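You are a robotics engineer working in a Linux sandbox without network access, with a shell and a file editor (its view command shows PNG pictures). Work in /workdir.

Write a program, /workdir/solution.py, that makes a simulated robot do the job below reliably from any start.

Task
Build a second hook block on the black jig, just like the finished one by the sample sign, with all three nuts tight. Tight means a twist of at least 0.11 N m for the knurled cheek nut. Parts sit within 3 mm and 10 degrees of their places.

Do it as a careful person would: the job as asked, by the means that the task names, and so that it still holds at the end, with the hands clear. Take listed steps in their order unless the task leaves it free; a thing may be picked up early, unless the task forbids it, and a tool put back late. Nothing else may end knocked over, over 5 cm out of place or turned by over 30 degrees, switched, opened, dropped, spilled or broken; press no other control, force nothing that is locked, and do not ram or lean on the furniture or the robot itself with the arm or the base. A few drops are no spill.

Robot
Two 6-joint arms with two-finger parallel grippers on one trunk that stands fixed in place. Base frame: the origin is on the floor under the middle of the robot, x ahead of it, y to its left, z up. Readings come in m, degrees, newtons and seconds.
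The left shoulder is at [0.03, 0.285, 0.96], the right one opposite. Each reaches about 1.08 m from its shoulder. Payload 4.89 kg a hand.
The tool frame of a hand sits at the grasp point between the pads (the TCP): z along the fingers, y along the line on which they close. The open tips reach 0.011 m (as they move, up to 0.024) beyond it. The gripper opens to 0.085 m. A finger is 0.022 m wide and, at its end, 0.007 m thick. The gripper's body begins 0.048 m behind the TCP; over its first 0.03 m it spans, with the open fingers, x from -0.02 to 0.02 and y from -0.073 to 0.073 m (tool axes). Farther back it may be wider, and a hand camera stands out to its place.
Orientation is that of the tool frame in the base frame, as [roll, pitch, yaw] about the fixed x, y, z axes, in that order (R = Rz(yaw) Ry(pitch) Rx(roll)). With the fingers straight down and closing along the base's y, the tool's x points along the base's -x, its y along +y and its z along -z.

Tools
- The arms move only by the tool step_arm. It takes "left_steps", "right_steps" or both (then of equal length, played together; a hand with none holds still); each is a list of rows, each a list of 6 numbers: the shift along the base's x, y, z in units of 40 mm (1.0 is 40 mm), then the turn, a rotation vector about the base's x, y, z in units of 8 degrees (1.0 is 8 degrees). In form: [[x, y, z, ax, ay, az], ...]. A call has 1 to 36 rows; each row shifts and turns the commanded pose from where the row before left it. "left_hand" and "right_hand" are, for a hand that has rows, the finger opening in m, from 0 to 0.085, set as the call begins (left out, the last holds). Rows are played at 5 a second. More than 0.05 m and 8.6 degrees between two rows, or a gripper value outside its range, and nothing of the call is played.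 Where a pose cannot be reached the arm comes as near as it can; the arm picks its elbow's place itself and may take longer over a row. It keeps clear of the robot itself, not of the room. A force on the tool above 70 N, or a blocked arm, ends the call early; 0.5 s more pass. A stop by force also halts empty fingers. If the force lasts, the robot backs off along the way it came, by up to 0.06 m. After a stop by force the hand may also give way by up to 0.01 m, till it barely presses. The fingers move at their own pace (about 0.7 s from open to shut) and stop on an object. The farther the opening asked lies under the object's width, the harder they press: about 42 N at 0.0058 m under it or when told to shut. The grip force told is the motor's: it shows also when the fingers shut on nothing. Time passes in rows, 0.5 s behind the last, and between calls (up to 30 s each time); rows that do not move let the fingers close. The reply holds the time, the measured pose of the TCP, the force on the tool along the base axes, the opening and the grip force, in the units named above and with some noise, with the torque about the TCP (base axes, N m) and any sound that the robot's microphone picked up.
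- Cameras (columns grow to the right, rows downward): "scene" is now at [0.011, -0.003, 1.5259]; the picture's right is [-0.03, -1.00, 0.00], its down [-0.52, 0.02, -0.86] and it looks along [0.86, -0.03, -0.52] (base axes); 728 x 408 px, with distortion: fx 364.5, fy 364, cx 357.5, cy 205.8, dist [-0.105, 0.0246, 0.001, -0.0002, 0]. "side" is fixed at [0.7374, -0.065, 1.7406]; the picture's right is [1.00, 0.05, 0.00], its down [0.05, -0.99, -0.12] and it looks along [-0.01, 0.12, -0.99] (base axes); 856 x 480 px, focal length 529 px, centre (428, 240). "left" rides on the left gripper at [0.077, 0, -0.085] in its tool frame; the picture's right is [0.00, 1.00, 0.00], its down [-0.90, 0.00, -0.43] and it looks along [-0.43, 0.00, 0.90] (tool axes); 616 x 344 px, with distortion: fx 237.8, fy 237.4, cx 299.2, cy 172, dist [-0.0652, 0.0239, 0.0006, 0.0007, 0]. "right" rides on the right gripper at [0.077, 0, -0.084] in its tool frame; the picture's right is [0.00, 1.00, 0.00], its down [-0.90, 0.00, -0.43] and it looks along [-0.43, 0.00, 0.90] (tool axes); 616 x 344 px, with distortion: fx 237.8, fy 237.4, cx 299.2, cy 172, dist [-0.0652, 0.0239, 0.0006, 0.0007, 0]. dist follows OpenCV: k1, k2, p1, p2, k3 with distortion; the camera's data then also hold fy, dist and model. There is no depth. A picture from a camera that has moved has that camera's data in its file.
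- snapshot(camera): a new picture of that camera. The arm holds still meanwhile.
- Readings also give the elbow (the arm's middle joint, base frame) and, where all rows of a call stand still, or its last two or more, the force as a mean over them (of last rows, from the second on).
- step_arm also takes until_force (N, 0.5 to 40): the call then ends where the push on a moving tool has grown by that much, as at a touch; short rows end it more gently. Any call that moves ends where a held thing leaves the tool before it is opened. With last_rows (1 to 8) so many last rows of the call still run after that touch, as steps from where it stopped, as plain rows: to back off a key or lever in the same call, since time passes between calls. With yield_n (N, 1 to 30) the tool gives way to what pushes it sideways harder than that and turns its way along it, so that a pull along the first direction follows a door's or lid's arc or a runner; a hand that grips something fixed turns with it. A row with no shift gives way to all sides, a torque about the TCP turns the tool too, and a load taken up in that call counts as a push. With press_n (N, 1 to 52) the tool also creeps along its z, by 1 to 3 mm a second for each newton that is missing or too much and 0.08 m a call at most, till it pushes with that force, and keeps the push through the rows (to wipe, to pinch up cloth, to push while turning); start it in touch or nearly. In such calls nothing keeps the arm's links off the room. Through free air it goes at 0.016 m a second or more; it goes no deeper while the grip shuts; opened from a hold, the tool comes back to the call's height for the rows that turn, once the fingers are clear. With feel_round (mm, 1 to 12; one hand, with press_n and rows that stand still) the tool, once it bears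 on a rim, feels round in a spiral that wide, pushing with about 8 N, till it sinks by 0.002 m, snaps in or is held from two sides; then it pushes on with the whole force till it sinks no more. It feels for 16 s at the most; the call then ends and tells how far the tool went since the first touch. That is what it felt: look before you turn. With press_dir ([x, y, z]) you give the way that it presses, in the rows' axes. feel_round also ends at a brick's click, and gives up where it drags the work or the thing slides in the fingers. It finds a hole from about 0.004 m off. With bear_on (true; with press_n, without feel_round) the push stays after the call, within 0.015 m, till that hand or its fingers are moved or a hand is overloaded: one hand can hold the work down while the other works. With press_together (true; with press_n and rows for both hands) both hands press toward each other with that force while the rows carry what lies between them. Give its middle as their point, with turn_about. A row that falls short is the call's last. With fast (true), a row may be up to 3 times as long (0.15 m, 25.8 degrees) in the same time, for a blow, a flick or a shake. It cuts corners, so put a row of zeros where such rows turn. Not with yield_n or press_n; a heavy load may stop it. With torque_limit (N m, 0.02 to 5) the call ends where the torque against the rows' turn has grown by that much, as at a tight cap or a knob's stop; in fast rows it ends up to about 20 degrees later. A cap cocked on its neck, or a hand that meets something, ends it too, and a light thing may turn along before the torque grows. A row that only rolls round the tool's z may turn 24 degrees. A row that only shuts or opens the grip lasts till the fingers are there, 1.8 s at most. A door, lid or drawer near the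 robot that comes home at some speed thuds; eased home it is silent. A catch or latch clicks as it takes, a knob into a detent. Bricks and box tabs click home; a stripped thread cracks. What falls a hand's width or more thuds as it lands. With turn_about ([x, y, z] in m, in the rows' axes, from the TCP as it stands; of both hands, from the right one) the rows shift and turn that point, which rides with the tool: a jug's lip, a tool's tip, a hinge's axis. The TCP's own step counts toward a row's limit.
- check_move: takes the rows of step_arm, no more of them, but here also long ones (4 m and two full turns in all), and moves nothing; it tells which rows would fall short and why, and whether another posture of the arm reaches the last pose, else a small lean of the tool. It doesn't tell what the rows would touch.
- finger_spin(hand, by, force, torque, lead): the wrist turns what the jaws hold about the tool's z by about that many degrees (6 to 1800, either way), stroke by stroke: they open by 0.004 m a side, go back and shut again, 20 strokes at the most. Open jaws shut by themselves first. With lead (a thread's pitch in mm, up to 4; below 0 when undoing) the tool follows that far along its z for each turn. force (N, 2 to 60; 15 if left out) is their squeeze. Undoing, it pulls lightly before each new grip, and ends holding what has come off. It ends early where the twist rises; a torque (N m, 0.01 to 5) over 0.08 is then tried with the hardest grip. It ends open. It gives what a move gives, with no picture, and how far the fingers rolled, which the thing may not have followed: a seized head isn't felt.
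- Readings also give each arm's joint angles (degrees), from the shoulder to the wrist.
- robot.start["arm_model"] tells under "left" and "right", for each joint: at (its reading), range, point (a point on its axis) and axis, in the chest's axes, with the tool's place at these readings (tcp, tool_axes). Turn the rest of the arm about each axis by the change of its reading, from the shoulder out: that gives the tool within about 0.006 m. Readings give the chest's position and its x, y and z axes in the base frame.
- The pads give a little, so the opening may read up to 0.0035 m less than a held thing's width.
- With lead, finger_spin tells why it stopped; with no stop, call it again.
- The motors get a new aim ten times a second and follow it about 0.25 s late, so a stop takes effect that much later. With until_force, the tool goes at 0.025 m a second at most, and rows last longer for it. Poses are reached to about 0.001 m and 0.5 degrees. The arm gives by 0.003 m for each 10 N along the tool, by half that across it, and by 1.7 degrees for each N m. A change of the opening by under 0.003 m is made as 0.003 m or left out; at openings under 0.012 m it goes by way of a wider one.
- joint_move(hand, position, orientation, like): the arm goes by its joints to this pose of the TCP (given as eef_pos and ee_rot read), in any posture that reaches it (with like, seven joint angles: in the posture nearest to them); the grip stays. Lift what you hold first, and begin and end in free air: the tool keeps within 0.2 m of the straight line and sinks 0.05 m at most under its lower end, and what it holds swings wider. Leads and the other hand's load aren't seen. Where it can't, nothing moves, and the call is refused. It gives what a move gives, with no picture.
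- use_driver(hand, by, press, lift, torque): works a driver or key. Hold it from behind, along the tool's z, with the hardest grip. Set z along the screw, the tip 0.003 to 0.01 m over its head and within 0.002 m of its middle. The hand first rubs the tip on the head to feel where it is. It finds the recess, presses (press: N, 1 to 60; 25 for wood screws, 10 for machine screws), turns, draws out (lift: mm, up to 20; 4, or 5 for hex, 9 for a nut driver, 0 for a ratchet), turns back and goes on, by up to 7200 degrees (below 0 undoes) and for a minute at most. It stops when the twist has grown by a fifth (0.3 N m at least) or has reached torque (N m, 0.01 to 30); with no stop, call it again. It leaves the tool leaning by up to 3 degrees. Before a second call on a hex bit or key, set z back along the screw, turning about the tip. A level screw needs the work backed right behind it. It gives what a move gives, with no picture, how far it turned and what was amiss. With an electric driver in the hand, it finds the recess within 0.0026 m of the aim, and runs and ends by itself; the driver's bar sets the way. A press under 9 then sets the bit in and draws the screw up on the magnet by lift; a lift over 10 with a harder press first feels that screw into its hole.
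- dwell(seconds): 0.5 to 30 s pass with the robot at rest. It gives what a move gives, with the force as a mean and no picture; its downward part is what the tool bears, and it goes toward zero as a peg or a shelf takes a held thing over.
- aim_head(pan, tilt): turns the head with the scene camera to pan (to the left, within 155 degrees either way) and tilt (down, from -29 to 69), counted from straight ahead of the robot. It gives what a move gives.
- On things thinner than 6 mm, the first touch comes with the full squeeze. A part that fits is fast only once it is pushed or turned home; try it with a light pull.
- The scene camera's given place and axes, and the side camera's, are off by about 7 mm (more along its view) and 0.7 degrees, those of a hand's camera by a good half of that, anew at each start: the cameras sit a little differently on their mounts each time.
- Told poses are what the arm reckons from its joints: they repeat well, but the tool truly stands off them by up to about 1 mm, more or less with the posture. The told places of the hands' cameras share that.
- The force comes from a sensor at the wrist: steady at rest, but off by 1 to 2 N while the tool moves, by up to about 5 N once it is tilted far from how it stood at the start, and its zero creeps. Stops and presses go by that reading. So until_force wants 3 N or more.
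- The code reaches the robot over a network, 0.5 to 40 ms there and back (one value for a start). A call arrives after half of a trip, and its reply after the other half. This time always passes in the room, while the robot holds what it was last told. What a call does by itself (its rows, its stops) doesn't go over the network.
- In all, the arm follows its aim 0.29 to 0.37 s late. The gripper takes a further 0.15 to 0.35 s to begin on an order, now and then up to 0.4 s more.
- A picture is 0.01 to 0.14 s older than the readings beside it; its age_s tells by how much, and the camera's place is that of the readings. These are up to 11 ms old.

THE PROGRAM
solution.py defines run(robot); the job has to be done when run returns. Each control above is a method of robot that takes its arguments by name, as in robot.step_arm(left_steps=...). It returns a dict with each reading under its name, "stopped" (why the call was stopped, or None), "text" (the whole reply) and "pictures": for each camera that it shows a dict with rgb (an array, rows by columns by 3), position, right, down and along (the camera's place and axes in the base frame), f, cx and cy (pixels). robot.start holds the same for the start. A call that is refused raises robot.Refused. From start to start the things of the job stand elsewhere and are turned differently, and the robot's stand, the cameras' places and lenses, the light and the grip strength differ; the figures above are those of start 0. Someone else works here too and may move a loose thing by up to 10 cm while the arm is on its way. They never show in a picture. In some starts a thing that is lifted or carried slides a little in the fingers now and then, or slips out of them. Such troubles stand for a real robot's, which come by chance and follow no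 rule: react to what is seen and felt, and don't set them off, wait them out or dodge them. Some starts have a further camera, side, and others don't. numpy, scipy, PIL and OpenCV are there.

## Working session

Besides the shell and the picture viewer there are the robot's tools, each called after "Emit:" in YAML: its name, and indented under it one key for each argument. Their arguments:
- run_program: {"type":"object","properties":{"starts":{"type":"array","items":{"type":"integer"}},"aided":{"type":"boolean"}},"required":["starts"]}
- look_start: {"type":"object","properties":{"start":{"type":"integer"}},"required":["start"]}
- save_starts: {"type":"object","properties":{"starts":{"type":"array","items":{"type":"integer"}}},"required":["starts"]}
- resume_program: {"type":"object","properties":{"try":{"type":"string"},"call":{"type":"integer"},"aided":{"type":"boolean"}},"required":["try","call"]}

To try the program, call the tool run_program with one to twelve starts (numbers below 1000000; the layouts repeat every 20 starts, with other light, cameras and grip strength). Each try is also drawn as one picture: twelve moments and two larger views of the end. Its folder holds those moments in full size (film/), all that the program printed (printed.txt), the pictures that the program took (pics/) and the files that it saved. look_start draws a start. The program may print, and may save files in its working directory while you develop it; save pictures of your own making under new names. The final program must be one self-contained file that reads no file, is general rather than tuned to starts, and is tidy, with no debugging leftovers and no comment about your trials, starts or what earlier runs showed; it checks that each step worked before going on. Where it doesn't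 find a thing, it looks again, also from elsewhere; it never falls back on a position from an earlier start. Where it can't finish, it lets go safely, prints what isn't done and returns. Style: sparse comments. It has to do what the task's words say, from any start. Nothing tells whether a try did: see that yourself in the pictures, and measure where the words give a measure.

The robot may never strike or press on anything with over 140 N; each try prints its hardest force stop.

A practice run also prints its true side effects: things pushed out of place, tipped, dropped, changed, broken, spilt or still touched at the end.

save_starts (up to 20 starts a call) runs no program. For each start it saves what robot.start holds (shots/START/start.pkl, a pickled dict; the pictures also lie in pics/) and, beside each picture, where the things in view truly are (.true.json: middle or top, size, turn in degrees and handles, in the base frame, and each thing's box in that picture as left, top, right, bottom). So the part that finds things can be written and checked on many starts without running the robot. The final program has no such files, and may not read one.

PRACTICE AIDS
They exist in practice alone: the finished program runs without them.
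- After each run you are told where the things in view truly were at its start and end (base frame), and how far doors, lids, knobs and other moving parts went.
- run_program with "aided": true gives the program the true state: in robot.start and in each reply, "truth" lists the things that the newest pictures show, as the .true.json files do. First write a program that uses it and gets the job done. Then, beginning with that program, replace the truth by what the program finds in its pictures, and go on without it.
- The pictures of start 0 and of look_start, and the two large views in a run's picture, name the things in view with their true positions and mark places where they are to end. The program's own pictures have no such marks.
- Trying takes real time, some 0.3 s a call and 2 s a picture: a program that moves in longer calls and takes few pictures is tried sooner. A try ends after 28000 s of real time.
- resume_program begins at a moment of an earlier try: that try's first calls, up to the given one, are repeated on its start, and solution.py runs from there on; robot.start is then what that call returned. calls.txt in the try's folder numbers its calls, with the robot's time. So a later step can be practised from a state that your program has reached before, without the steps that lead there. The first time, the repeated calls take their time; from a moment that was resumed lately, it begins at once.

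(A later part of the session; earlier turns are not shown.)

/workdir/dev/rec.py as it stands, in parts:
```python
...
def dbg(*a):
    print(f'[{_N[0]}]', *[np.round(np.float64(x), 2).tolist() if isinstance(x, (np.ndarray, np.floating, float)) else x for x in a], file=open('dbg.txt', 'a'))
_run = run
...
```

```bash
cd /workdir; grep -v "\] spin\|\] press\|seen nut" runs/025_start101/dbg.txt | sed 's/np.float64//' | awk -F'[][]' '$2>=118 && $2<=345' | cut -c1-150; echo; awk -F'[][]' '$2>=600 && $2<=650' runs/025_start101/dbg.txt | cut -c1-150
```

```text
[118] seated? teal sheave 0 [0.59, 0.04, 0.0, 0.0] 0.91 True
[118] === plan lower spacer 21.5 right ((195.0), 8) 0.0
[121] found spacer 0.93 [763.91, 67.17, 759.64, 0.0] 0.94 eye [9.23, 1.39, -168.06]
[124] close [-0.43, -0.02, 0.06] 0.81
[125] touch 759.35 759.64
[128] gripped 15.8 39.3 top [3.83, 0.24, 26.79] held [3.07, 0.31, 26.9] 0.0 0.77
[130] !!! TROUBLE a part slipped from the fingers [892.0, -32.4, 848.8] 7.6
[133] jig 0.51 [930.6, -15.26, 775.64, 270.33] 0.83
[150] seen front cheek [848.52, 24.35, 768.64, 277.95] 0.89 [847.32, 24.48, 768.93, 278.08, -0.4, 1.27] 0.87
[150] seen hook [768.95, 180.59, 759.64, 91.55] 0.89
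[150] seen spacer [883.13, 147.41, 759.64, 0.0] 0.96
[150] seen spacer [1044.7, -275.57, 759.64, 0.0] 0.6
[150] === plan lower spacer 35.07 right ((195.0), 24) 0.0
[153] found spacer 0.55 [1045.28, -274.5, 759.64, 0.0] 0.43 eye [43.9, 5.01, -170.71]
[155] !!! TROUBLE something is in the hand's way [1043.9, -275.6, 803.7] 30.4
[159] jig 0.51 [930.65, -15.15, 775.64, 270.34] 0.83
[176] seen front cheek [848.84, 24.47, 768.64, 277.92] 0.89 [848.88, 24.38, 768.97, 277.95, 0.41, -0.47] 0.9
[176] seen hook [769.26, 181.26, 759.64, 91.84] 0.83
[176] seen spacer [882.82, 147.68, 759.64, 0.0] 0.95
[179] seated? lower spacer 0 [0.1, 0.05, 0.0, 0.0] 0.28 False
[181] seated? lower spacer 60 [-0.08, -0.06, 0.0, 0.0] 0.26 False
[183] seated? lower spacer -60 [1.35, 0.16, 0.0, 0.0] 0.37 True
[183] === plan lower spacer 36.93 left ((165.0), 24) -30.0
[186] found spacer 0.97 [882.34, 147.32, 760.02, 0.0] 0.9 eye [6.63, 1.12, -156.08]
[190] close [-0.53, 0.21, 0.24] 0.83
[191] touch 759.44 760.02
[194] gripped 15.8 25.8 top [9.35, 0.19, 25.59] held [8.85, 0.74, 25.82] 0.0 0.89
[197] held 15.8 [-0.16, -0.16, 0.07] 0.0 0.89
[197] jig 0.61 [930.96, -15.2, 776.02, 270.01] 0.81
[199] over 0 0 [-15.7, 0.33, -35.15] -0.1
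[200] sunk 0.1 [-0.18, 0.08, -0.03] [-0.2, 0.8, 0.8]
[204] seated? lower spacer 0 [0.26, 0.41, 0.0, 0.0] 0.6 True
[204] === plan hook 44.93 left ((111.83910423055438), -32) 178.17
[206] found hook 0.76 [769.29, 180.32, 760.02, 91.23] 0.71 eye [52.36, -16.47, -209.34]
[209] close [0.07, -0.1, 0.04] 0.77
[210] touch 759.25 760.02
[213] gripped 18.2 26.6 top [-10.0, 0.43, 26.28] held [-9.75, 0.39, 26.44] -0.07 0.68
[216] held 18.2 [-0.93, -1.05, -0.59] 2.42 0.82
[216] jig 0.61 [930.47, -14.6, 776.02, 270.45] 0.78
[218] over 0 0 [15.57, -0.16, -26.1] -0.09
[219] sunk -0.01 [0.36, 0.1, 0.23] [-1.5, 1.0, 2.9]
[222] seated? hook 0 [-0.03, 0.14, 0.0, 1.6] 0.7 True
[239] seen front cheek [848.77, 24.37, 769.02, 278.08] 0.9 [848.85, 24.23, 768.85, 278.15, 0.55, 0.43] 0.88
[239] seen spacer [1043.82, -272.08, 760.02, 0.0] 0.6
[239] === plan upper spacer 62.03 right ((165.0), 24) 90.0
[241] found spacer 0.53 [1044.91, -274.86, 759.64, 0.0] 0.36 eye [45.79, -12.25, -171.98]
[241] !!! TROUBLE the spacer is not where it was seen [1038.5, -286.7, 849.8] 30.4
[244] jig 0.43 [930.93, -14.81, 775.64, 270.55] 0.8
[261] seen front cheek [849.35, 23.92, 768.64, 277.9] 0.9 [847.77, 24.73, 768.93, 278.02, -0.42, 0.43] 0.86
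[264] seated? upper spacer 0 [-1.09, -0.34, 0.0, 0.0] 0.34 False
[266] seated? upper spacer 60 [-0.28, 1.01, 0.0, 0.0] 0.41 False
[268] seated? upper spacer -60 [-0.84, -0.21, 0.0, 0.0] 0.38 False
[268] !!! TROUBLE the spacer was not found [909.2, -123.3, 850.4] 84.8
[271] jig 0.42 [930.82, -14.92, 775.64, 270.51] 0.8
[288] seen front cheek [848.75, 24.57, 768.64, 277.94] 0.88 [848.74, 24.48, 769.05, 278.01, 0.4, -0.31] 0.9
[291] seated? upper spacer 0 [-1.51, -0.8, 0.0, 0.0] 0.37 False
[293] seated? upper spacer 60 [-1.28, -1.18, 0.0, 0.0] 0.45 False
[295] seated? upper spacer -60 [1.34, 0.45, 0.0, 0.0] 0.4 True
[295] !!! TROUBLE the spacer was not found [908.5, -123.4, 851.3] 84.8
[298] jig 0.42 [930.9, -14.94, 775.64, 270.66] 0.78
[315] seen front cheek [848.68, 24.62, 768.64, 277.9] 0.88 [848.81, 24.52, 768.7, 277.96, 0.25, 0.33] 0.89
[315] seen spacer [1044.41, -271.68, 759.64, 0.0] 0.63
[315] === plan upper spacer 62.26 right ((165.0), 24) 90.0
[318] found spacer 0.51 [1044.6, -274.92, 759.64, 0.0] 0.4 eye [44.84, -11.44, -171.9]
[320] !!! TROUBLE something is in the hand's way [1042.6, -274.0, 803.6] 30.0
[324] jig 0.41 [930.78, -15.05, 775.64, 270.53] 0.8
[341] seen front cheek [848.73, 24.24, 768.64, 277.91] 0.9 [847.64, 24.59, 768.95, 277.98, -0.3, 0.51] 0.88
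[344] seated? upper spacer 0 [0.54, 1.21, 0.0, 0.0] 0.36 False

[601] spin 12 1.18 20.1 38.9 [-2.2, 0.4, 0.6] [-0.29, 0.26, -0.05]
[602] spin 5 0.64 20.1 39.0 [-0.8, 0.4, 0.6] [-0.39, 0.26, 0.05]
[603] spin 5 1.09 19.5 38.7 [-1.7, 0.7, 0.6] [0.11, 0.66, 0.15]
[606] spin 5 1.32 20.1 39.1 [-2.8, -0.7, 0.8] [-0.39, 0.26, -0.05]
[609] spin 5 1.35 20.1 38.5 [-0.9, 0.6, 0.2] [0.31, 0.76, -0.05]
[612] spin 5 1.27 20.1 39.1 [-0.8, -0.9, 0.4] [-0.29, 0.26, 0.05]
[615] spin 5 1.57 19.5 38.9 [0.4, -0.1, 0.7] [0.21, 0.66, -0.05]
[618] spin 5 2.54 19.5 38.8 [0.8, 2.7, 0.2] [0.61, 0.66, -0.55]
[620] TIGHT middle nut
[620] === plan wide end nut 34.01 left (np.float64(150.0), 16) 0.0
[623] found nut 0.96 [864.3, -111.48, 760.02, 0.0] 0.92 eye [49.23, 2.63, -172.77]
[623] !!! TROUBLE the nut is not where it was seen [867.9, -110.9, 848.5] 34.0
[627] jig 0.39 [930.43, -15.81, 775.64, 269.34] 0.8
[644] seen nut [815.78, -308.97, 759.64, 0.0] 0.87
[644] seen nut [863.03, -111.62, 759.64, 0.0] 0.69
[644] === plan wide end nut 34.07 left (np.float64(150.0), 16) 0.0
[646] found nut 0.96 [864.19, -111.17, 760.02, 0.0] 0.9 eye [49.36, 1.37, -172.97]
[646] !!! TROUBLE the nut is not where it was seen [866.5, -112.2, 848.9] 34.0
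[650] jig 0.4 [929.92, -15.64, 775.64, 269.56] 0.78
```

```bash
cd /workdir; ls; ls dev; wc -l dev/p*.py solution.py; cat dev/p1_head.py dev/p2_shapes.py
```

```text
dev
pics
runs
shots
solution.py
start0
view
base.py
build.sh
calls.py
cfg.py
ex1.py
ex2.py
ex3.py
ex4.py
ex5.py
exdrop.py
exflat.py
geo.py
lg.py
mkresume.py
mont.py
off.py
old
p1_head.py
p2_shapes.py
p3_vision.py
p4_arm.py
p5_plan.py
p6_job.py
presses.py
puts.py
rec.py
replay.py
resume.py
tight.py
    57 dev/p1_head.py
   116 dev/p2_shapes.py
   245 dev/p3_vision.py
   196 dev/p4_arm.py
    96 dev/p5_plan.py
   678 dev/p6_job.py
    17 dev/presses.py
    14 dev/puts.py
  1416 solution.py
  2835 total
"""Builds a hook block on the jig: sheaves, spacers, hook, front cheek and three nuts.

Lengths are in mm and angles in degrees. A thing's pose is [x, y, z of its underside, yaw].
"""
from collections import namedtuple
from contextlib import suppress
from itertools import product

import cv2
import numpy as np
from scipy.optimize import least_squares
from scipy.spatial.transform import Rotation

UP = np.array([0.0, 0.0, 1.0])


class Trouble(Exception):
    """A step that did not work."""


class Slipped(Trouble):
    """The fingers lost what they held or bore on."""


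def heading(angle):
    return np.array([np.cos(np.radians(angle)), np.sin(np.radians(angle)), 0.0])


def bearing(vector):
    return np.degrees(np.arctan2(vector[1], vector[0]))


def wrap(angle):
    return (angle + 180.0) % 360.0 - 180.0


def turned(angle):
    return np.column_stack([heading(angle), heading(angle + 90), UP])


def apart(a, b):
    return np.hypot(a[0] - b[0], a[1] - b[1])


def point_on(pose, along, across=0.0, up=0.0):
    return pose[:3] + turned(pose[3]) @ (along, across, up)


def attitude(pose):
    """The pose's axes; pitch and roll may follow its yaw."""
    return Rotation.from_euler("ZYX", pose[3:], degrees=True).as_matrix() if len(pose) > 4 else turned(pose[3])


def placed(points, pose):
    return points[:, :3] @ attitude(pose).T + pose[:3]


# ---------------------------------------------------------------- shapes

# A row of lines is an edge point, its direction (the solid lies to its left) and the depth
# of the wall under it. A row of drums is an upright cylinder: x, y, radius, foot, top.
Shape = namedtuple("Shape", "lines drums")

HOOK_PIN, MIDDLE_PIN, WIDE_PIN = 52.0, -2.0, -48.0
PINS = (HOOK_PIN, MIDDLE_PIN, WIDE_PIN)
JIG_HEIGHT = 16.0  # from the bench to the back cheek's face, where the jig's pose is taken
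PIN_TIP, STACK, PLATE, REST_HEIGHT = 36.0, 24.0, 2.0, 9.0
BOWL = 36.0  # from the hook's eye to the middle of its bowl
NUT_HEIGHT, PITCH = 10.0, 0.8


def arc(x, y, z, radius, start=0.0, end=360.0, wall=0.0, gap=1.5):
    count = max(8, int(np.radians(abs(end - start)) * radius / gap))
    a = np.radians(start + (np.arange(count) + 0.5) / count * (end - start))
    way, one = np.sign(end - start), np.ones(count)
    return np.column_stack([x + radius * np.cos(a), y + radius * np.sin(a), z * one,
                            -way * np.sin(a), way * np.cos(a), 0 * one, wall * one])


def line(start, end, wall=0.0, gap=2.5):
    start, run = np.array(start, float), np.subtract(end, start)
    count = max(3, int(np.linalg.norm(run) / gap))
    points = start + (np.arange(count)[:, None] + 0.5) / count * run
    return np.column_stack([points, np.tile([*(run / np.linalg.norm(run)), wall], (count, 1))])


def shape(lines, drums=()):
    return Shape(np.vstack(lines), np.array(drums, float).reshape(-1, 5))


def joined(*shapes):
    return shape([s.lines for s in shapes], np.vstack([s.drums for s in shapes]))


def shifted(model, along, up):
    return shape([model.lines + (along, 0, up, 0, 0, 0, 0)], model.drums + (along, 0, 0, up, up))


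def cheek_lines(z):
    lines = [arc(WIDE_PIN, 0, z, 18.9, 88, 272), arc(HOOK_PIN, 0, z, 14.9, -88, 88),
             line((-47, -18.9, z), (52, -14.9, z)), line((52, 14.9, z), (-47, 18.9, z))]
    return lines + [arc(x, y, z, 2.0) for x in (-25, 19, 32) for y in (-9, 9)]


def sheave(radius):
    return shape([arc(0, 0, 24, 4.4, gap=1), arc(0, 0, 24, 7.8), arc(0, 0, 15.3, radius)],
                 [(0, 0, 8, 15.3, 24), (0, 0, radius, 8.7, 15.3)])


SPACER_SHAPE = shape([arc(0, 0, 8, 4.4, gap=1), arc(0, 0, 8, 7.7, wall=7.5)], [(0, 0, 7.7, 0, 8)])
NUT_SHAPE = shape([arc(0, 0, 10, 2.7, gap=0.6), arc(0, 0, 10, 9.5, wall=9)], [(0, 0, 9.5, 0, 10)])
BOWL_SHAPE = shape([arc(BOWL, 0, 8, 14.9, -160, 88, 8), line((37, 10.3, 8), (42.9, 4, 8), 8, 1.5),
                    arc(BOWL, 0, 8, 7.9, 30, -175, 8)])
HOOK_SHAPE = shape([arc(0, 0, 8, 4.4, gap=1), arc(0, 0, 8, 9, 30, 330, 8), BOWL_SHAPE.lines,
                    line((9, -4, 8), (21, -4, 8), 8, 1.5), line((23, 4, 8), (9, 4, 8), 8, 1.5)])
CHEEK_SHAPE = shape(cheek_lines(PLATE) + [arc(x, 0, PLATE, 2.8) for x in PINS])
SAMPLE_SHAPE = shape(cheek_lines(28) + [arc(x, 0, 38, 9.5) for x in PINS])
THREADS = shape([np.zeros((0, 7))], [(x, 0, 2.5, STACK + PLATE, PIN_TIP - 0.6) for x in PINS])
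BACK_CHEEK = joined(shape(cheek_lines(0), [(x, 0, 4, 0, 21) for x in PINS]), THREADS)
CLOSED_BLOCK = joined(shape(cheek_lines(STACK + PLATE)), THREADS)
PEGS = ((-71, 0), (71, 0), (-48, 22.7), (-48, -22.7), (44, 19.1), (44, -19.1))
BASE = shape([arc(x, y, 1.8, 2.8) for x, y in PEGS]
             + [line((-76, -32, -3), (76, -32, -3), 13), line((80, -28, -3), (80, 28, -3), 13),
                line((76, 32, -3), (-76, 32, -3), 13), line((-80, 28, -3), (-80, -28, -3), 13)])
JIG = joined(BASE, BACK_CHEEK)

# width: where the fingers take it. grip: the finger tips' height over its underside.
# blocks: the room it takes (middle along its axis, half length, half width, radius added, height).
# face: points of its own colour. tint: bounds on log(red / green) and log(blue / green) there.
# handle: the grip's place along its axis.
Kind = namedtuple("Kind", "name shape is_round width grip blocks face tint handle", defaults=[0.0])

TEAL = Kind("teal sheave", sheave(25), True, 50, 2.5, [(0, 0, 0, 25, 16), (0, 0, 0, 8, 24)],
            arc(0, 0, 15.3, 19), ((-4, -0.5), (-0.1, 0.5)))
CREAM = Kind("cream sheave", sheave(15), True, 30, 2.5, [(0, 0, 0, 15, 16), (0, 0, 0, 8, 24)],
             arc(0, 0, 15.3, 12), ((-0.1, -0.5), (0.28, 0.05)))
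SPACER = Kind("spacer", SPACER_SHAPE, True, 16, 1.0, [(0, 0, 0, 8, 8)],
              arc(0, 0, 8, 6), ((-0.15, -0.33), (0.2, 0.2)))
HOOK = Kind("hook", HOOK_SHAPE, False, 18, 1.0, [(12, 12, 0, 9, 8), (BOWL, 0, 0, 15, 8)],
            arc(BOWL, 0, 8, 11.4, -160, 40), ((0.4, -1), (4, 0.6)))
CHEEK = Kind("front cheek", CHEEK_SHAPE, False, 35, -4.5, [(0, 49, 0, 19, PLATE)],
             line((-40, 0, PLATE), (40, 0, PLATE)), ((-0.05, 0.02), (0.8, 1)), -3.0)
NUT = Kind("nut", NUT_SHAPE, True, 20, 1.0, [(0, 0, 0, 10, 10)],
           arc(0, 0, 10, 6.2), ((-0.05, -1.6), (0.45, -0.25)))
SAMPLE = Kind("sample", SAMPLE_SHAPE, False, 35, 0,
              [(0, 49, 0, 19, 40), (MIDDLE_PIN, 0, 0, 25, 18), (HOOK_PIN + BOWL, 0, 0, 15, 18)],
              line((-35, 0, 28), (-15, 0, 28)), CHEEK.tint)
SMALL_PARTS = TEAL, HOOK, CREAM, SPACER, NUT

JIG_BLOCKS = [(0, 80, 32, 0, -2)] + [(x, 0, 0, 4, PIN_TIP) for x in PINS]
REST_BLOCKS = [(-40, 5, 22, 0, 0), (46, 5, 22, 0, 0), (3, 43, 5, 0, -5.5)]

# The build: what goes where along the jig, and at which height over the back cheek.
Seat = namedtuple("Seat", "name kind along height")
SEATS = [Seat("cream sheave", CREAM, WIDE_PIN, 0), Seat("teal sheave", TEAL, MIDDLE_PIN, 0),
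         Seat("lower spacer", SPACER, HOOK_PIN, 0), Seat("hook", HOOK, HOOK_PIN, 8),
         Seat("upper spacer", SPACER, HOOK_PIN, 16), Seat("front cheek", CHEEK, 0, STACK),
         Seat("middle nut", NUT, MIDDLE_PIN, STACK + PLATE),
         Seat("wide end nut", NUT, WIDE_PIN, STACK + PLATE),
         Seat("hook end nut", NUT, HOOK_PIN, STACK + PLATE)]
HOOK_SEAT, CHEEK_SEAT, NUT_SEATS = SEATS[3], SEATS[5], SEATS[6:]


def fallen_cheek(tilt, handle):
    """The cheek as it looks with that pitch and roll, to be taken at handle."""
    axes, lines = attitude(np.r_[0, 0, 0, 0, tilt]), CHEEK_SHAPE.lines
    points, ways = lines[:, :3] @ axes.T, lines[:, 3:6] @ axes.T
    points[:, 2] = np.round(points[:, 2])
    width = np.interp(handle, (-45, 54), (37.8, 29.8))
    return CHEEK._replace(shape=shape([np.column_stack([points, ways, lines[:, 6]])]), handle=handle,
                          width=width * axes[1, 1], grip=CHEEK.grip + handle * axes[2, 0] - width / 2 * abs(axes[2, 1]))
```

```bash
cd /workdir; cat dev/p3_vision.py
```

```text
# ---------------------------------------------------------------- seeing

OPPONENT = np.array([[0.58, 0.58, 0.58], [1.1, -1.1, 0.0], [0.6, 0.6, -1.2]], np.float32)
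Fit = namedtuple("Fit", "pose support")


def finger_reach(width):
    """How far the finger tips stand beyond the TCP."""
    return np.interp(width, (16, 28, 34, 50, 70, 85), (24.3, 23.9, 23.4, 21.1, 16.4, 11.0))


def sample(image, pixels, how=cv2.INTER_LINEAR):
    pixels = np.asarray(pixels, np.float32)
    return cv2.remap(image, pixels[..., 0], pixels[..., 1], how)


class View:
    """A picture, with its camera's place corrected by mount (shift and turn in camera axes)."""

    def __init__(self, picture, mount=np.zeros(6)):
        self.rgb = picture["rgb"].astype(np.float32)
        self.contrast = cv2.GaussianBlur(self.rgb, (0, 0), 0.6) @ OPPONENT.T
        self.focal = np.array([picture["f"], picture.get("fy", picture["f"])])
        self.centre = np.array([picture["cx"], picture["cy"]])
        self.lens = picture.get("dist", np.zeros(5))
        axes = np.column_stack([picture["right"], picture["down"], picture["along"]])
        self.told = 1000 * np.array(picture["position"]), Rotation.from_matrix(axes).as_matrix()
        self.clear = np.zeros(self.rgb.shape[:2], np.float32)
        self.clear[3:-3, 3:-3] = 1
        self.remount(mount)

    def remount(self, mount):
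        place, axes = self.told
        self.eye = place + axes @ mount[:3]
        self.axes = axes @ Rotation.from_rotvec(np.radians(mount[3:])).as_matrix()

    def project(self, points):
        local = (points - self.eye) @ self.axes
        flat = np.clip(local[..., :2] / np.maximum(local[..., 2:], 1.0), -3, 3)
        x, y = flat[..., 0], flat[..., 1]
        k1, k2, p1, p2, k3 = self.lens
        r = x * x + y * y
        skew = np.stack([2 * p1 * x * y + p2 * (r + 2 * x * x),
                         2 * p2 * x * y + p1 * (r + 2 * y * y)], -1)
        return (flat * (1 + r * (k1 + r * (k2 + r * k3)))[..., None] + skew) * self.focal + self.centre

    def mask_gripper(self, tcp, axes, width):
        tip, half = finger_reach(width), width / 2
        pad = [(11, half, tip), (11, half + 8, tip), (11, half, tip - 40), (11, half + 15, tip - 36)]
        links = [(14, half, tip - 36), (19, half + 22, tip - 36), (20, 78, -48), (20, 0, -52)]
        for side in (-1, 1):
            for corners in (pad, links):
                self.mask(tcp + [(s * x, side * y, z) for x, y, z in corners for s in (-1, 1)] @ axes.T)

    def mask(self, points):
        hull = cv2.convexHull(np.round(self.project(points)).astype(np.int32))
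        cv2.fillConvexPoly(self.clear, hull, 0)
        cv2.polylines(self.clear, [hull], True, 0, 3)

    def sees(self, points):
        return sample(self.clear, self.project(points)[None])[0] > 0.99

    def shows(self, kind, pose):
        """Whether the picture has the kind's colour where its face would be."""
        points = placed(kind.face, pose)
        points = points[self.sees(points)]
        if not len(points):
            return False
        red, green, blue = np.log(np.median(sample(self.rgb, self.project(points)[None])[0], 0) + 8)
        tint = np.array([red - green, blue - green])
        return bool((tint > kind.tint[0]).all() and (tint < kind.tint[1]).all())

    def ahead(self, height):
        """The middle of the part of a level at that height which the camera sees best."""
        return np.r_[self.eye[:2] + 50 * heading(bearing(self.axes[:, 2]))[:2], height]


def visible_edges(view, model, pose, screens=()):
    """Points, directions and weights of the model's edges in sight, in its own axes."""
    eye = (view.eye - pose[:3]) @ attitude(pose)
    lines = [model.lines]
    for x, y, radius, foot, top in model.drums:
        if top - foot > radius:
            aside = radius * heading(bearing((x - eye[0], y - eye[1])) + 90)
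            lines += [line((x, y, foot + 1) + s * aside, (x, y, top - 0.5) + s * aside, gap=1.2)
                      for s in (-1, 1)]
    lines = np.vstack(lines)
    sight = eye - lines[:, :3]
    facing = sight[:, 0] * lines[:, 4] - sight[:, 1] * lines[:, 3] > 0.15 * sight[:, 2]
    feet = lines[facing & (lines[:, 6] > 0)]
    points = np.vstack([lines[:, :3], feet[:, :3] - feet[:, 6:] * UP])
    ways = np.vstack([lines[:, 3:6], feet[:, 3:6]])
    weights = np.r_[np.ones(len(lines)), np.full(len(feet), 0.4)]

    seen = view.sees(placed(points, pose))
    slope = (eye - points)[:, :2] / (eye - points)[:, 2:]
    for x, y, radius, foot, top in [*model.drums, *screens]:
        offset = points[:, :2] - (x, y)
        rise = -(offset * slope).sum(1) / np.maximum((slope ** 2).sum(1), 1e-9)
        rise = np.minimum(np.maximum(rise, np.maximum(foot - points[:, 2], 0)), top - points[:, 2])
        miss = np.linalg.norm(offset + slope * rise[:, None], axis=1)
        seen &= (points[:, 2] > top - 0.3) | (miss > radius - 0.3)
    return points[seen], ways[seen], weights[seen]


def find_edges(view, model, pose, reach, screens=()):
    """Looks up to reach pixels across each edge of the model for the edge in the picture."""
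    points, ways, weights = visible_edges(view, model, pose, screens)
    if not len(points):
        return points, np.zeros((0, 2)), np.zeros((0, 2)), weights, weights
    pixels = view.project(placed(points, pose))
    along = view.project(placed(points + 0.1 * ways, pose)) - pixels
    across = along[:, ::-1] * (-1, 1) / np.maximum(np.linalg.norm(along, axis=1), 1e-9)[:, None]
    steps = np.arange(-reach - 1, reach + 1.01, 0.25)
    profile = sample(view.contrast, pixels[:, None] + steps[:, None] * across[:, None], cv2.INTER_CUBIC)
    change = np.linalg.norm(profile[:, 5:] - profile[:, :-5], axis=2)
    steps = (steps[5:] + steps[:-5])[1:-1] / 2
    before, at, after = change[:, :-2], change[:, 1:-1], change[:, 2:]
    merit = at * ((at >= before) & (at > after)) * np.exp(-0.5 * (steps / reach) ** 2)
    best = np.arange(len(points)), merit.argmax(1)
    bend = np.minimum(before[best] - 2 * at[best] + after[best], -1e-6)
    shift = steps[best[1]] + np.clip(0.125 * (before[best] - after[best]) / bend, -0.25, 0.25)
    strength = (merit[best] > 0) * at[best] ** 2 / (at[best] ** 2 + 12.0 ** 2)
    return points, pixels + shift[:, None] * across, across, weights, strength


def misfit(view, pose, edges):
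    points, pixels, across = edges[:3]
    return ((view.project(placed(points, pose)) - pixels) * across).sum(1)


def weighted_misfit(views, pose, edges):
    return np.concatenate([misfit(view, pose, e) * e[3] * e[4] for view, e in zip(views, edges)])


def fit(views, model, pose, free=(0, 1), reaches=(3, 2, 1.25), screens=()):
    """Moves the model onto the pictures' edges; support is the share of its edges found."""
    pose, free = np.array(pose, float), list(free)
    for reach in reaches:
        edges = [find_edges(view, model, pose, reach, screens) for view in views]
        if sum(len(e[0]) for e in edges) < 15:
            return Fit(pose, 0.0)
        spread = np.eye(len(pose))[free]
        step = least_squares(
            lambda d: np.r_[weighted_misfit(views, pose + d @ spread, edges), 0.02 * d],
            np.zeros(len(free)), loss="cauchy", f_scale=0.25 * reach, max_nfev=15).x
        pose = pose + step @ spread
    found = sum((e[3] * e[4] * (abs(misfit(view, pose, e)) < 0.8)).sum() for view, e in zip(views, edges))
    return Fit(pose, found / sum(e[3].sum() for e in edges))


def fit_mount(views, poses, height=None):
    """The camera's error on its mount and the jig's pose, from views that show the jig at poses."""
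    slack = np.array([8, 8, 8, 0.8, 0.8, 0.8])

    def split(guess):
        return guess[:6], np.r_[guess[6:8], guess[8] if height is None else height, guess[9]]

    def errors(guess):
        mount, pose = split(guess)
        for view in views:
            view.remount(mount)
        return np.r_[weighted_misfit(views, pose, edges), mount / slack]

    for view in views:
        view.remount(np.zeros(6))
    edges = [find_edges(view, JIG, pose, 1.5) for view, pose in zip(views, poses)]
    guess = least_squares(errors, np.r_[np.zeros(6), np.median(poses, axis=0)], loss="soft_l1", max_nfev=15).x
    for _ in range(2):
        guess = least_squares(errors, guess, loss="cauchy", f_scale=0.3, max_nfev=15).x
        errors(guess)
        edges = [find_edges(view, JIG, split(guess)[1], 1.25) for view in views]
    return split(guess)


def matches(view, model, centre, span, yaws=(0.0,), pitch=1.0, count=1):
    """The best places for the model's level edges within span of centre, with their scores."""
    size = int(np.hypot(*model.lines[:, :2].T).max() / pitch) + 2
    cells = int(span / pitch)
    ticks = np.arange(-cells - size, cells + size + 1) * pitch
    grid = np.stack([*np.meshgrid(ticks, ticks), np.zeros((len(ticks),) * 2)], -1) + centre[:3]
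    scores = np.zeros((len(yaws), 2 * cells + 1, 2 * cells + 1), np.float32)
    for height in np.unique(model.lines[:, 2]):
        pixels = view.project(grid + height * UP)
        flat = sample(view.contrast, pixels)
        dx, dy = (cv2.Sobel(flat, -1, *order) / 8 for order in ((1, 0), (0, 1)))
        level = sample(view.clear, pixels) / ((dx * dx + dy * dy).sum(2) + 7.0 ** 2)
        field = np.dstack([(dx * dx - dy * dy).sum(2) * level, 2 * (dx * dy).sum(2) * level])
        lines = model.lines[model.lines[:, 2] == height]
        for score, yaw in zip(scores, yaws):
            spots = np.round(lines[:, :3] @ turned(yaw).T / pitch).astype(int) + size
            double = 2 * np.radians(bearing(lines[:, 3:5].T) + yaw + 90)
            stamp = np.zeros((2 * size + 1, 2 * size + 1, 2), np.float32)
            np.add.at(stamp, (spots[:, 1], spots[:, 0]), np.column_stack([np.cos(double), np.sin(double)]))
            score += cv2.matchTemplate(field, stamp, cv2.TM_CCORR) / len(model.lines)
    best, which = scores.max(0), scores.argmax(0)
    found = []
    for _ in range(count):
        row, column = np.unravel_index(best.argmax(), best.shape)
        found.append(Fit(np.r_[grid[row + size, column + size], yaws[which[row, column]]], best[row, column]))
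        cv2.circle(best, (int(column), int(row)), int(max(12, 0.4 * size * pitch) / pitch), -1, -1)
    return found


def around(yaw, turn, step=1.0):
    return yaw + np.arange(-turn, turn + step / 2, step)


def best_of(fits):
    return max(fits, key=lambda found: found.support)


def nearest_views(views, kind, pose):
    whole = [view for view in views if view.sees(placed(kind.shape.lines, pose)).mean() > 0.85]
    return sorted(whole, key=lambda view: apart(view.eye, pose))[:3]


def fit_tilted(view, model, pose):
    return fit([view], model, np.r_[pose[:4], 0, 0], range(6), (6, 4, 3, 2, 1.25))


def search(views, kind, height):
    """Everything in the views that looks like the kind lying at that height, the likeliest first."""
    size = np.hypot(*kind.shape.lines[:, :2].T).max()
    pitch = np.interp(size, (15, 70), (1, 2))
    yaws = (0.0,) if kind.is_round else np.arange(0, 360, 360 / round(1.3 * size))
    rough = [match for view in views
             for match in matches(view, kind.shape, view.ahead(height), 190, yaws, pitch, 8 if kind.is_round else 3)]
    tried, found = [], []
    for pose, score in sorted(rough, key=lambda match: -match.support):
        if score < 0.45 or any(apart(pose, other) < 4 for other in tried):
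            continue
        tried.append(pose)
        nearest = nearest_views(views, kind, pose)
        if any(view.shows(kind, pose) for view in nearest):
            fits = sorted((fit([view], kind.shape, pose, freedom(kind)) for view in nearest),
                          key=lambda each: -each.support)[:2]
            found.append(Fit(fits[0].pose, np.mean([each.support for each in fits])))
    return sorted(found, key=lambda each: -each.support)


def freedom(kind):
    return (0, 1) if kind.is_round else (0, 1, 3)
```

```bash
cd /workdir; cat dev/p4_arm.py dev/p5_plan.py
```

```text
# ---------------------------------------------------------------- moving

ARM_FOOT, WRIST_ASIDE, WRIST_LINK, HAND_LENGTH = np.array([60.0, 420.0, 960.0]), 134.0, 100.0, 242.0
MAX_STRETCH, MAX_ROLL = 809.0, 168.0
STILL = np.zeros(6)
FINE = np.array([40, 40, 40, 16, 16, 16])


def tool_axes(yaw, lean=0.0):
    """Fingers down, the camera on the side of yaw; lean tips the fingers away from that side."""
    upright = np.column_stack([heading(yaw), heading(yaw - 90), -UP])
    return upright @ Rotation.from_euler("y", -lean, degrees=True).as_matrix()


def finger_drop(width, lean):
    """How far the lowest corner of the finger tips is under the TCP."""
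    return finger_reach(width) * np.cos(np.radians(lean)) + 12 * abs(np.sin(np.radians(lean)))


def overhang(lean):
    """How far the TCP of a leaning hand stands beside the point that it grips."""
    return 0.4 * (lean - np.clip(lean, -20, 20))


def corner_offset(lean):
    """How far the TCP of a leaning hand stands beside the lowest edge of its nearly shut fingers."""
    return finger_reach(0) * np.sin(np.radians(lean)) - 11 * np.cos(np.radians(lean)) * np.sign(lean)


def row(shift, before, after):
    turn = Rotation.from_matrix(after @ before.T).as_rotvec(degrees=True)
    return np.r_[shift / 40, turn / 8]


class Arm:
    def __init__(self, rig, name):
        self.rig, self.name = rig, name
        self.side = 1 if name == "left" else -1
        self.foot = ARM_FOOT * (1, self.side, 1)
        self.mount = np.zeros(6)
        self.bench = None  # the bench's height as this arm sees or feels it
        self.sightings = None  # views of the bare jig, and its pose in each

    def reading(self, what):
        return np.array(self.rig.state[f"{self.name}_{what}"], float)

    @property
    def tcp(self):
        return 1000 * self.reading("eef_pos")

    @property
    def axes(self):
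        return Rotation.from_euler("xyz", self.reading("ee_rot"), degrees=True).as_matrix()

    @property
    def width(self):
        return 1000 * float(self.reading("width"))

    @property
    def yaw(self):
        return self.unwound(bearing(self.axes[:, 1]) + 90, self.tcp)

    @property
    def lean(self):
        return np.degrees(np.arcsin(-self.axes[2, 0]))

    @property
    def lowest(self):
        return self.tcp[2] - finger_drop(self.width, self.lean)

    def swing(self, point):
        """The bearing of the arm's plane with its wrist at point."""
        offset = point[:3] - self.foot
        return bearing(offset) + self.side * np.degrees(np.arcsin(WRIST_ASIDE / np.hypot(*offset[:2])))

    def unwound(self, yaw, point):
        middle = self.swing(point) + 180
        return middle + wrap(yaw - middle)

    def posture(self, tcp, yaw, lean=0.0):
        """How far the arm is stretched and its last joint rolled at a pose."""
        axes = tool_axes(yaw, lean)
        wrist = tcp - HAND_LENGTH * axes[:, 2]
        left = heading(self.swing(wrist) + 90)
        link = np.cross(axes[:, 2], left)
        link /= np.linalg.norm(link)
        stretch = np.linalg.norm(wrist - self.foot + self.side * WRIST_ASIDE * left - WRIST_LINK * link)
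        return stretch, abs(bearing(-link @ axes))

    def reaches(self, tcp, yaw, lean=0.0, spare=0.0):
        stretch, roll = self.posture(tcp, yaw, lean)
        return stretch < MAX_STRETCH - spare and roll < MAX_ROLL

    def drawn_in(self, tcp, yaw, lean=0.0):
        """The pose's place, moved toward the arm's foot till it is in reach."""
        inward = -heading(bearing(tcp - self.foot))
        while self.posture(tcp, yaw, lean)[0] > MAX_STRETCH - 8:
            tcp = tcp + 2 * inward
        return tcp

    def play(self, rows, opening=None, **options):
        """Plays rows; tells whether a touch that the options ask for ended them."""
        if opening is not None:
            options[f"{self.name}_hand"] = float(np.clip(opening, 0, 85)) / 1000
        for first in range(0, len(rows), 36):
            steps = [[float(value) for value in step] for step in rows[first:first + 36]]
            stopped = self.rig.call("step_arm", **{f"{self.name}_steps": steps}, **options)["stopped"]
            if stopped and "left the tool" in stopped:
                raise Slipped("a part slipped from the fingers")
            if stopped and "until_force" not in options:
                raise Trouble(stopped)
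            if stopped:
                return True
        return False

    def move(self, tcp, yaw=None, lean=None, stride=40.0, **options):
        """Goes to a pose and rests there; the way is straight unless a turn would leave the arm's reach."""
        first = np.r_[self.tcp, self.yaw, self.lean]
        last = np.r_[tcp, self.unwound(self.yaw if yaw is None else yaw, tcp), self.lean if lean is None else lean]
        way, turn = np.linalg.norm((last - first)[:3]), np.linalg.norm((last - first)[3:])
        detour = 0.075 * turn * max(abs(first[4]), abs(last[4]))
        poses = np.linspace(first, last, int(max((way + detour) / stride, turn / 7.5)) + 2)
        for pose in poses[1:-1] if turn > 15 else ():
            pose[:3] = self.drawn_in(pose[:3], *pose[3:])
        axes = [self.axes] + [tool_axes(*pose[3:]) for pose in poses[1:]]
        rows = list(map(row, np.diff(poses[:, :3], axis=0), axes, axes[1:]))
        if self.play(rows + [STILL] * 2, **options):
            raise Trouble("something is in the hand's way")
        if np.linalg.norm(tcp - self.tcp) > 6:
            raise Trouble("the arm fell short")

    def home_in(self, tcp, yaw, lean):
        """Ends a move with the whole steps of 1 mm and half a degree that the arm can make."""
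        for _ in range(3):
            error = row(tcp - self.tcp, self.axes, tool_axes(yaw, lean)) * FINE
            steps = np.round(error) * (abs(error) > (0.6, 0.6, 1.0, 0.7, 0.7, 0.7))
            if not steps.any():
                return
            self.play([steps / FINE, STILL, STILL])

    def sink(self, depth, force=4.0, stride=2.0):
        """Goes down by depth; tells whether it met something on the way."""
        count = int(depth / stride) + 1
        return self.play([[0, 0, -depth / count / 40, 0, 0, 0]] * count, until_force=force)

    def lift_off(self, height):
        """Ends a press and goes up till the TCP is at least that high."""
        for _ in range(6):
            with suppress(Slipped):
                self.play([np.r_[UP * 8 / 40, 0, 0, 0]] * 2 + [STILL] * 2)
                if self.tcp[2] > height:
                    return
        raise Trouble("the hand does not come free")

    def orbit(self, angle, radius, **options):
        """Screws the hand round an upright axis that is radius behind the TCP."""
        count = int(abs(angle) / (23 if abs(self.lean) < 2 else 8)) + 1
        yaws = self.yaw + angle * np.arange(count + 1) / count
        rows = [np.r_[(radius * (heading(end) - heading(start)) + PITCH * (end - start) / 360 * UP) / 40,
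                      0, 0, (end - start) / 8] for start, end in zip(yaws, yaws[1:])]
        self.play(rows + [STILL] * 2, **options)

    def jaws(self, opening):
        self.play([STILL] * 2, opening)

    def holds(self, kind):
        return abs(self.width - kind.width) < 2.5 and self.reading("grip_force") > 5

    def twist(self, centre, count=1):
        """The torque about the upright through centre with the arm at rest, as a mean of so many readings."""
        readings = []
        for index in range(count):
            if index:
                self.play([STILL])
            lever = (self.tcp - centre) / 1000
            readings.append((self.reading("wrist_torque") + np.cross(lever, self.reading("wrist_force")))[2])
        return np.mean(readings)

    def look(self):
        view = View(self.rig.call("snapshot", camera=self.name)["pictures"][self.name], self.mount)
        view.mask_gripper(self.tcp, self.axes, self.width)
        return view


class Rig:
    def __init__(self, robot):
        self.robot, self.state = robot, dict(robot.start)
        self.left, self.right = Arm(self, "left"), Arm(self, "right")
        self.arms = self.left, self.right

    def call(self, control, **arguments):
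        reply = getattr(self.robot, control)(**arguments)
        self.state.update(reply)
        return reply


# ---------------------------------------------------------------- planning

Grasp = namedtuple("Grasp", "arm yaw lean")
Plan = namedtuple("Plan", "cost grasp goal")
Stroke = namedtuple("Stroke", "arm lean first last")
FINGER_PLAY = 7.0  # a side, while the fingers go down round a part
LEANS = (0, 8, -8, 16, -16, 24, -24, 32, -32, 40, -40)


def placed_blocks(blocks, pose):
    return [[*point_on(pose, along)[:2], pose[3], length, width, radius, pose[2] + top]
            for along, length, width, radius, top in blocks]


def gaps(points, blocks):
    """The distance from each point to the nearest of the placed blocks."""
    x, y, yaw, length, width, radius, top = np.array(blocks).T
    local = (points[:, :1] - x + 1j * (points[:, 1:2] - y)) * np.exp(-1j * np.radians(yaw))
    aside = np.hypot(np.maximum(abs(local.real) - length, 0), np.maximum(abs(local.imag) - width, 0))
    return np.maximum(aside - radius, points[:, 2:3] - top).min(1)


def room_at(pose, blocks):
    return gaps(np.array([[pose[0], pose[1], 0.0]]), blocks)[0]


def hand_points(tcp, yaw, lean, opening):
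    """Points on the outside of the fingers, the gripper's body and the camera."""
    half, tip = opening / 2, finger_reach(opening)
    finger = [(half, 0), (half + 7.5, 0), (half + 10, 15), (half + 14, 30), (half + 24, 38),
              (min(half + 38, 70), 52), (73, tip + 48), (35, tip + 48), (0, tip + 48)]
    points = [(x * (1 + back / 90), s * y, tip - back)
              for y, back in finger for s in (-1, 1) for x in (-11, -4, 4, 11)]
    points += [(x, y, z) for x, z in ((-42, -80), (55, -70), (80, -68), (105, -78))
               for y in (-28, -14, 0, 14, 28)]
    return tcp + np.array(points) @ tool_axes(yaw, lean).T


def gripping(kind, pose, yaw, lean):
    """Where the TCP is when the fingers have the part between their tips."""
    tips = point_on(pose, kind.handle, up=kind.grip)
    return tips + finger_drop(kind.width, lean) * UP + overhang(lean) * heading(yaw)


def pose_cost(arm, kind, pose, yaw, lean, blocks, safe_height):
    """How awkward it is to hold a part at pose and to lift it from there; inf if it can't be done."""
    tcp = gripping(kind, pose, yaw, lean)
    stretch, roll = arm.posture(tcp + (safe_height - pose[2]) * UP, yaw, lean)
    if stretch > MAX_STRETCH or roll > MAX_ROLL:
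        return np.inf
    room = gaps(hand_points(tcp, yaw, lean, kind.width + 2 * FINGER_PLAY), blocks).min()
    if room < 0.5:
        return np.inf
    crossing = max(0, -arm.side * pose[1] - 100)
    return roll / 40 + max(0, stretch - 770) / 6 + 2 * max(0, 7 - room) + crossing / 20


def hand_yaws(kind, pose):
    if kind.is_round:
        return np.arange(0.0, 360.0, 15.0)
    offsets = (0, -20, 20) if kind is HOOK else (0,)
    return [pose[3] + flip + offset for flip in (0, 180) for offset in offsets]


def best_transfer(arms, thing, goals, any_turn, blocks, safe_height):
    """The least awkward way to take the thing to one of the goals, or None."""
    kind, pose, best = thing.kind, thing.pose, Plan(np.inf, None, None)
    for lean in [lean for lean in LEANS if abs(lean) >= 20 or not thing.is_low]:
        for arm in arms if abs(lean) < best.cost else ():
            picks = sorted((pose_cost(arm, kind, pose, yaw, lean, blocks, safe_height) + thing.penalty(yaw), yaw)
                           for yaw in hand_yaws(kind, pose))
            for (cost, yaw), goal in product(picks[:8], goals):
                for turn in np.arange(-180.0, 180.0, 15.0) if any_turn else [goal[3] - pose[3]]:
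                    end = np.r_[goal[:3], pose[3] + turn]
                    total = cost + abs(lean) + abs(arm.unwound(yaw + turn, end) - arm.unwound(yaw, pose)) / 50
                    if total < best.cost:
                        total += pose_cost(arm, kind, end, yaw + turn, lean, blocks, safe_height)
                    if total < best.cost:
                        best = Plan(total, Grasp(arm, yaw, lean), end)
    return best if best.grasp else None


def best_stroke(arms, pose, blocks, safe_height):
    """The arm, lean and range of yaw with which a nut at pose is turned best, or None."""
    strokes = []
    for arm, lean in product(arms, range(0, 41, 5)):
        yaws = around(arm.swing(pose) + 180, 160, 4)
        costs = np.array([pose_cost(arm, NUT, pose, yaw, lean, blocks, safe_height) for yaw in yaws])
        for run in np.split(np.arange(len(yaws)), np.flatnonzero(np.isinf(costs))):
            run = run[np.isfinite(costs[run])]
            if len(run) > 12:
                strokes.append((lean + 600 / len(run) + costs[run].mean() / 4,
                                Stroke(arm, lean, yaws[run[-1]], yaws[run[0]])))
    return min(strokes, key=lambda stroke: stroke[0])[1] if strokes else None
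```

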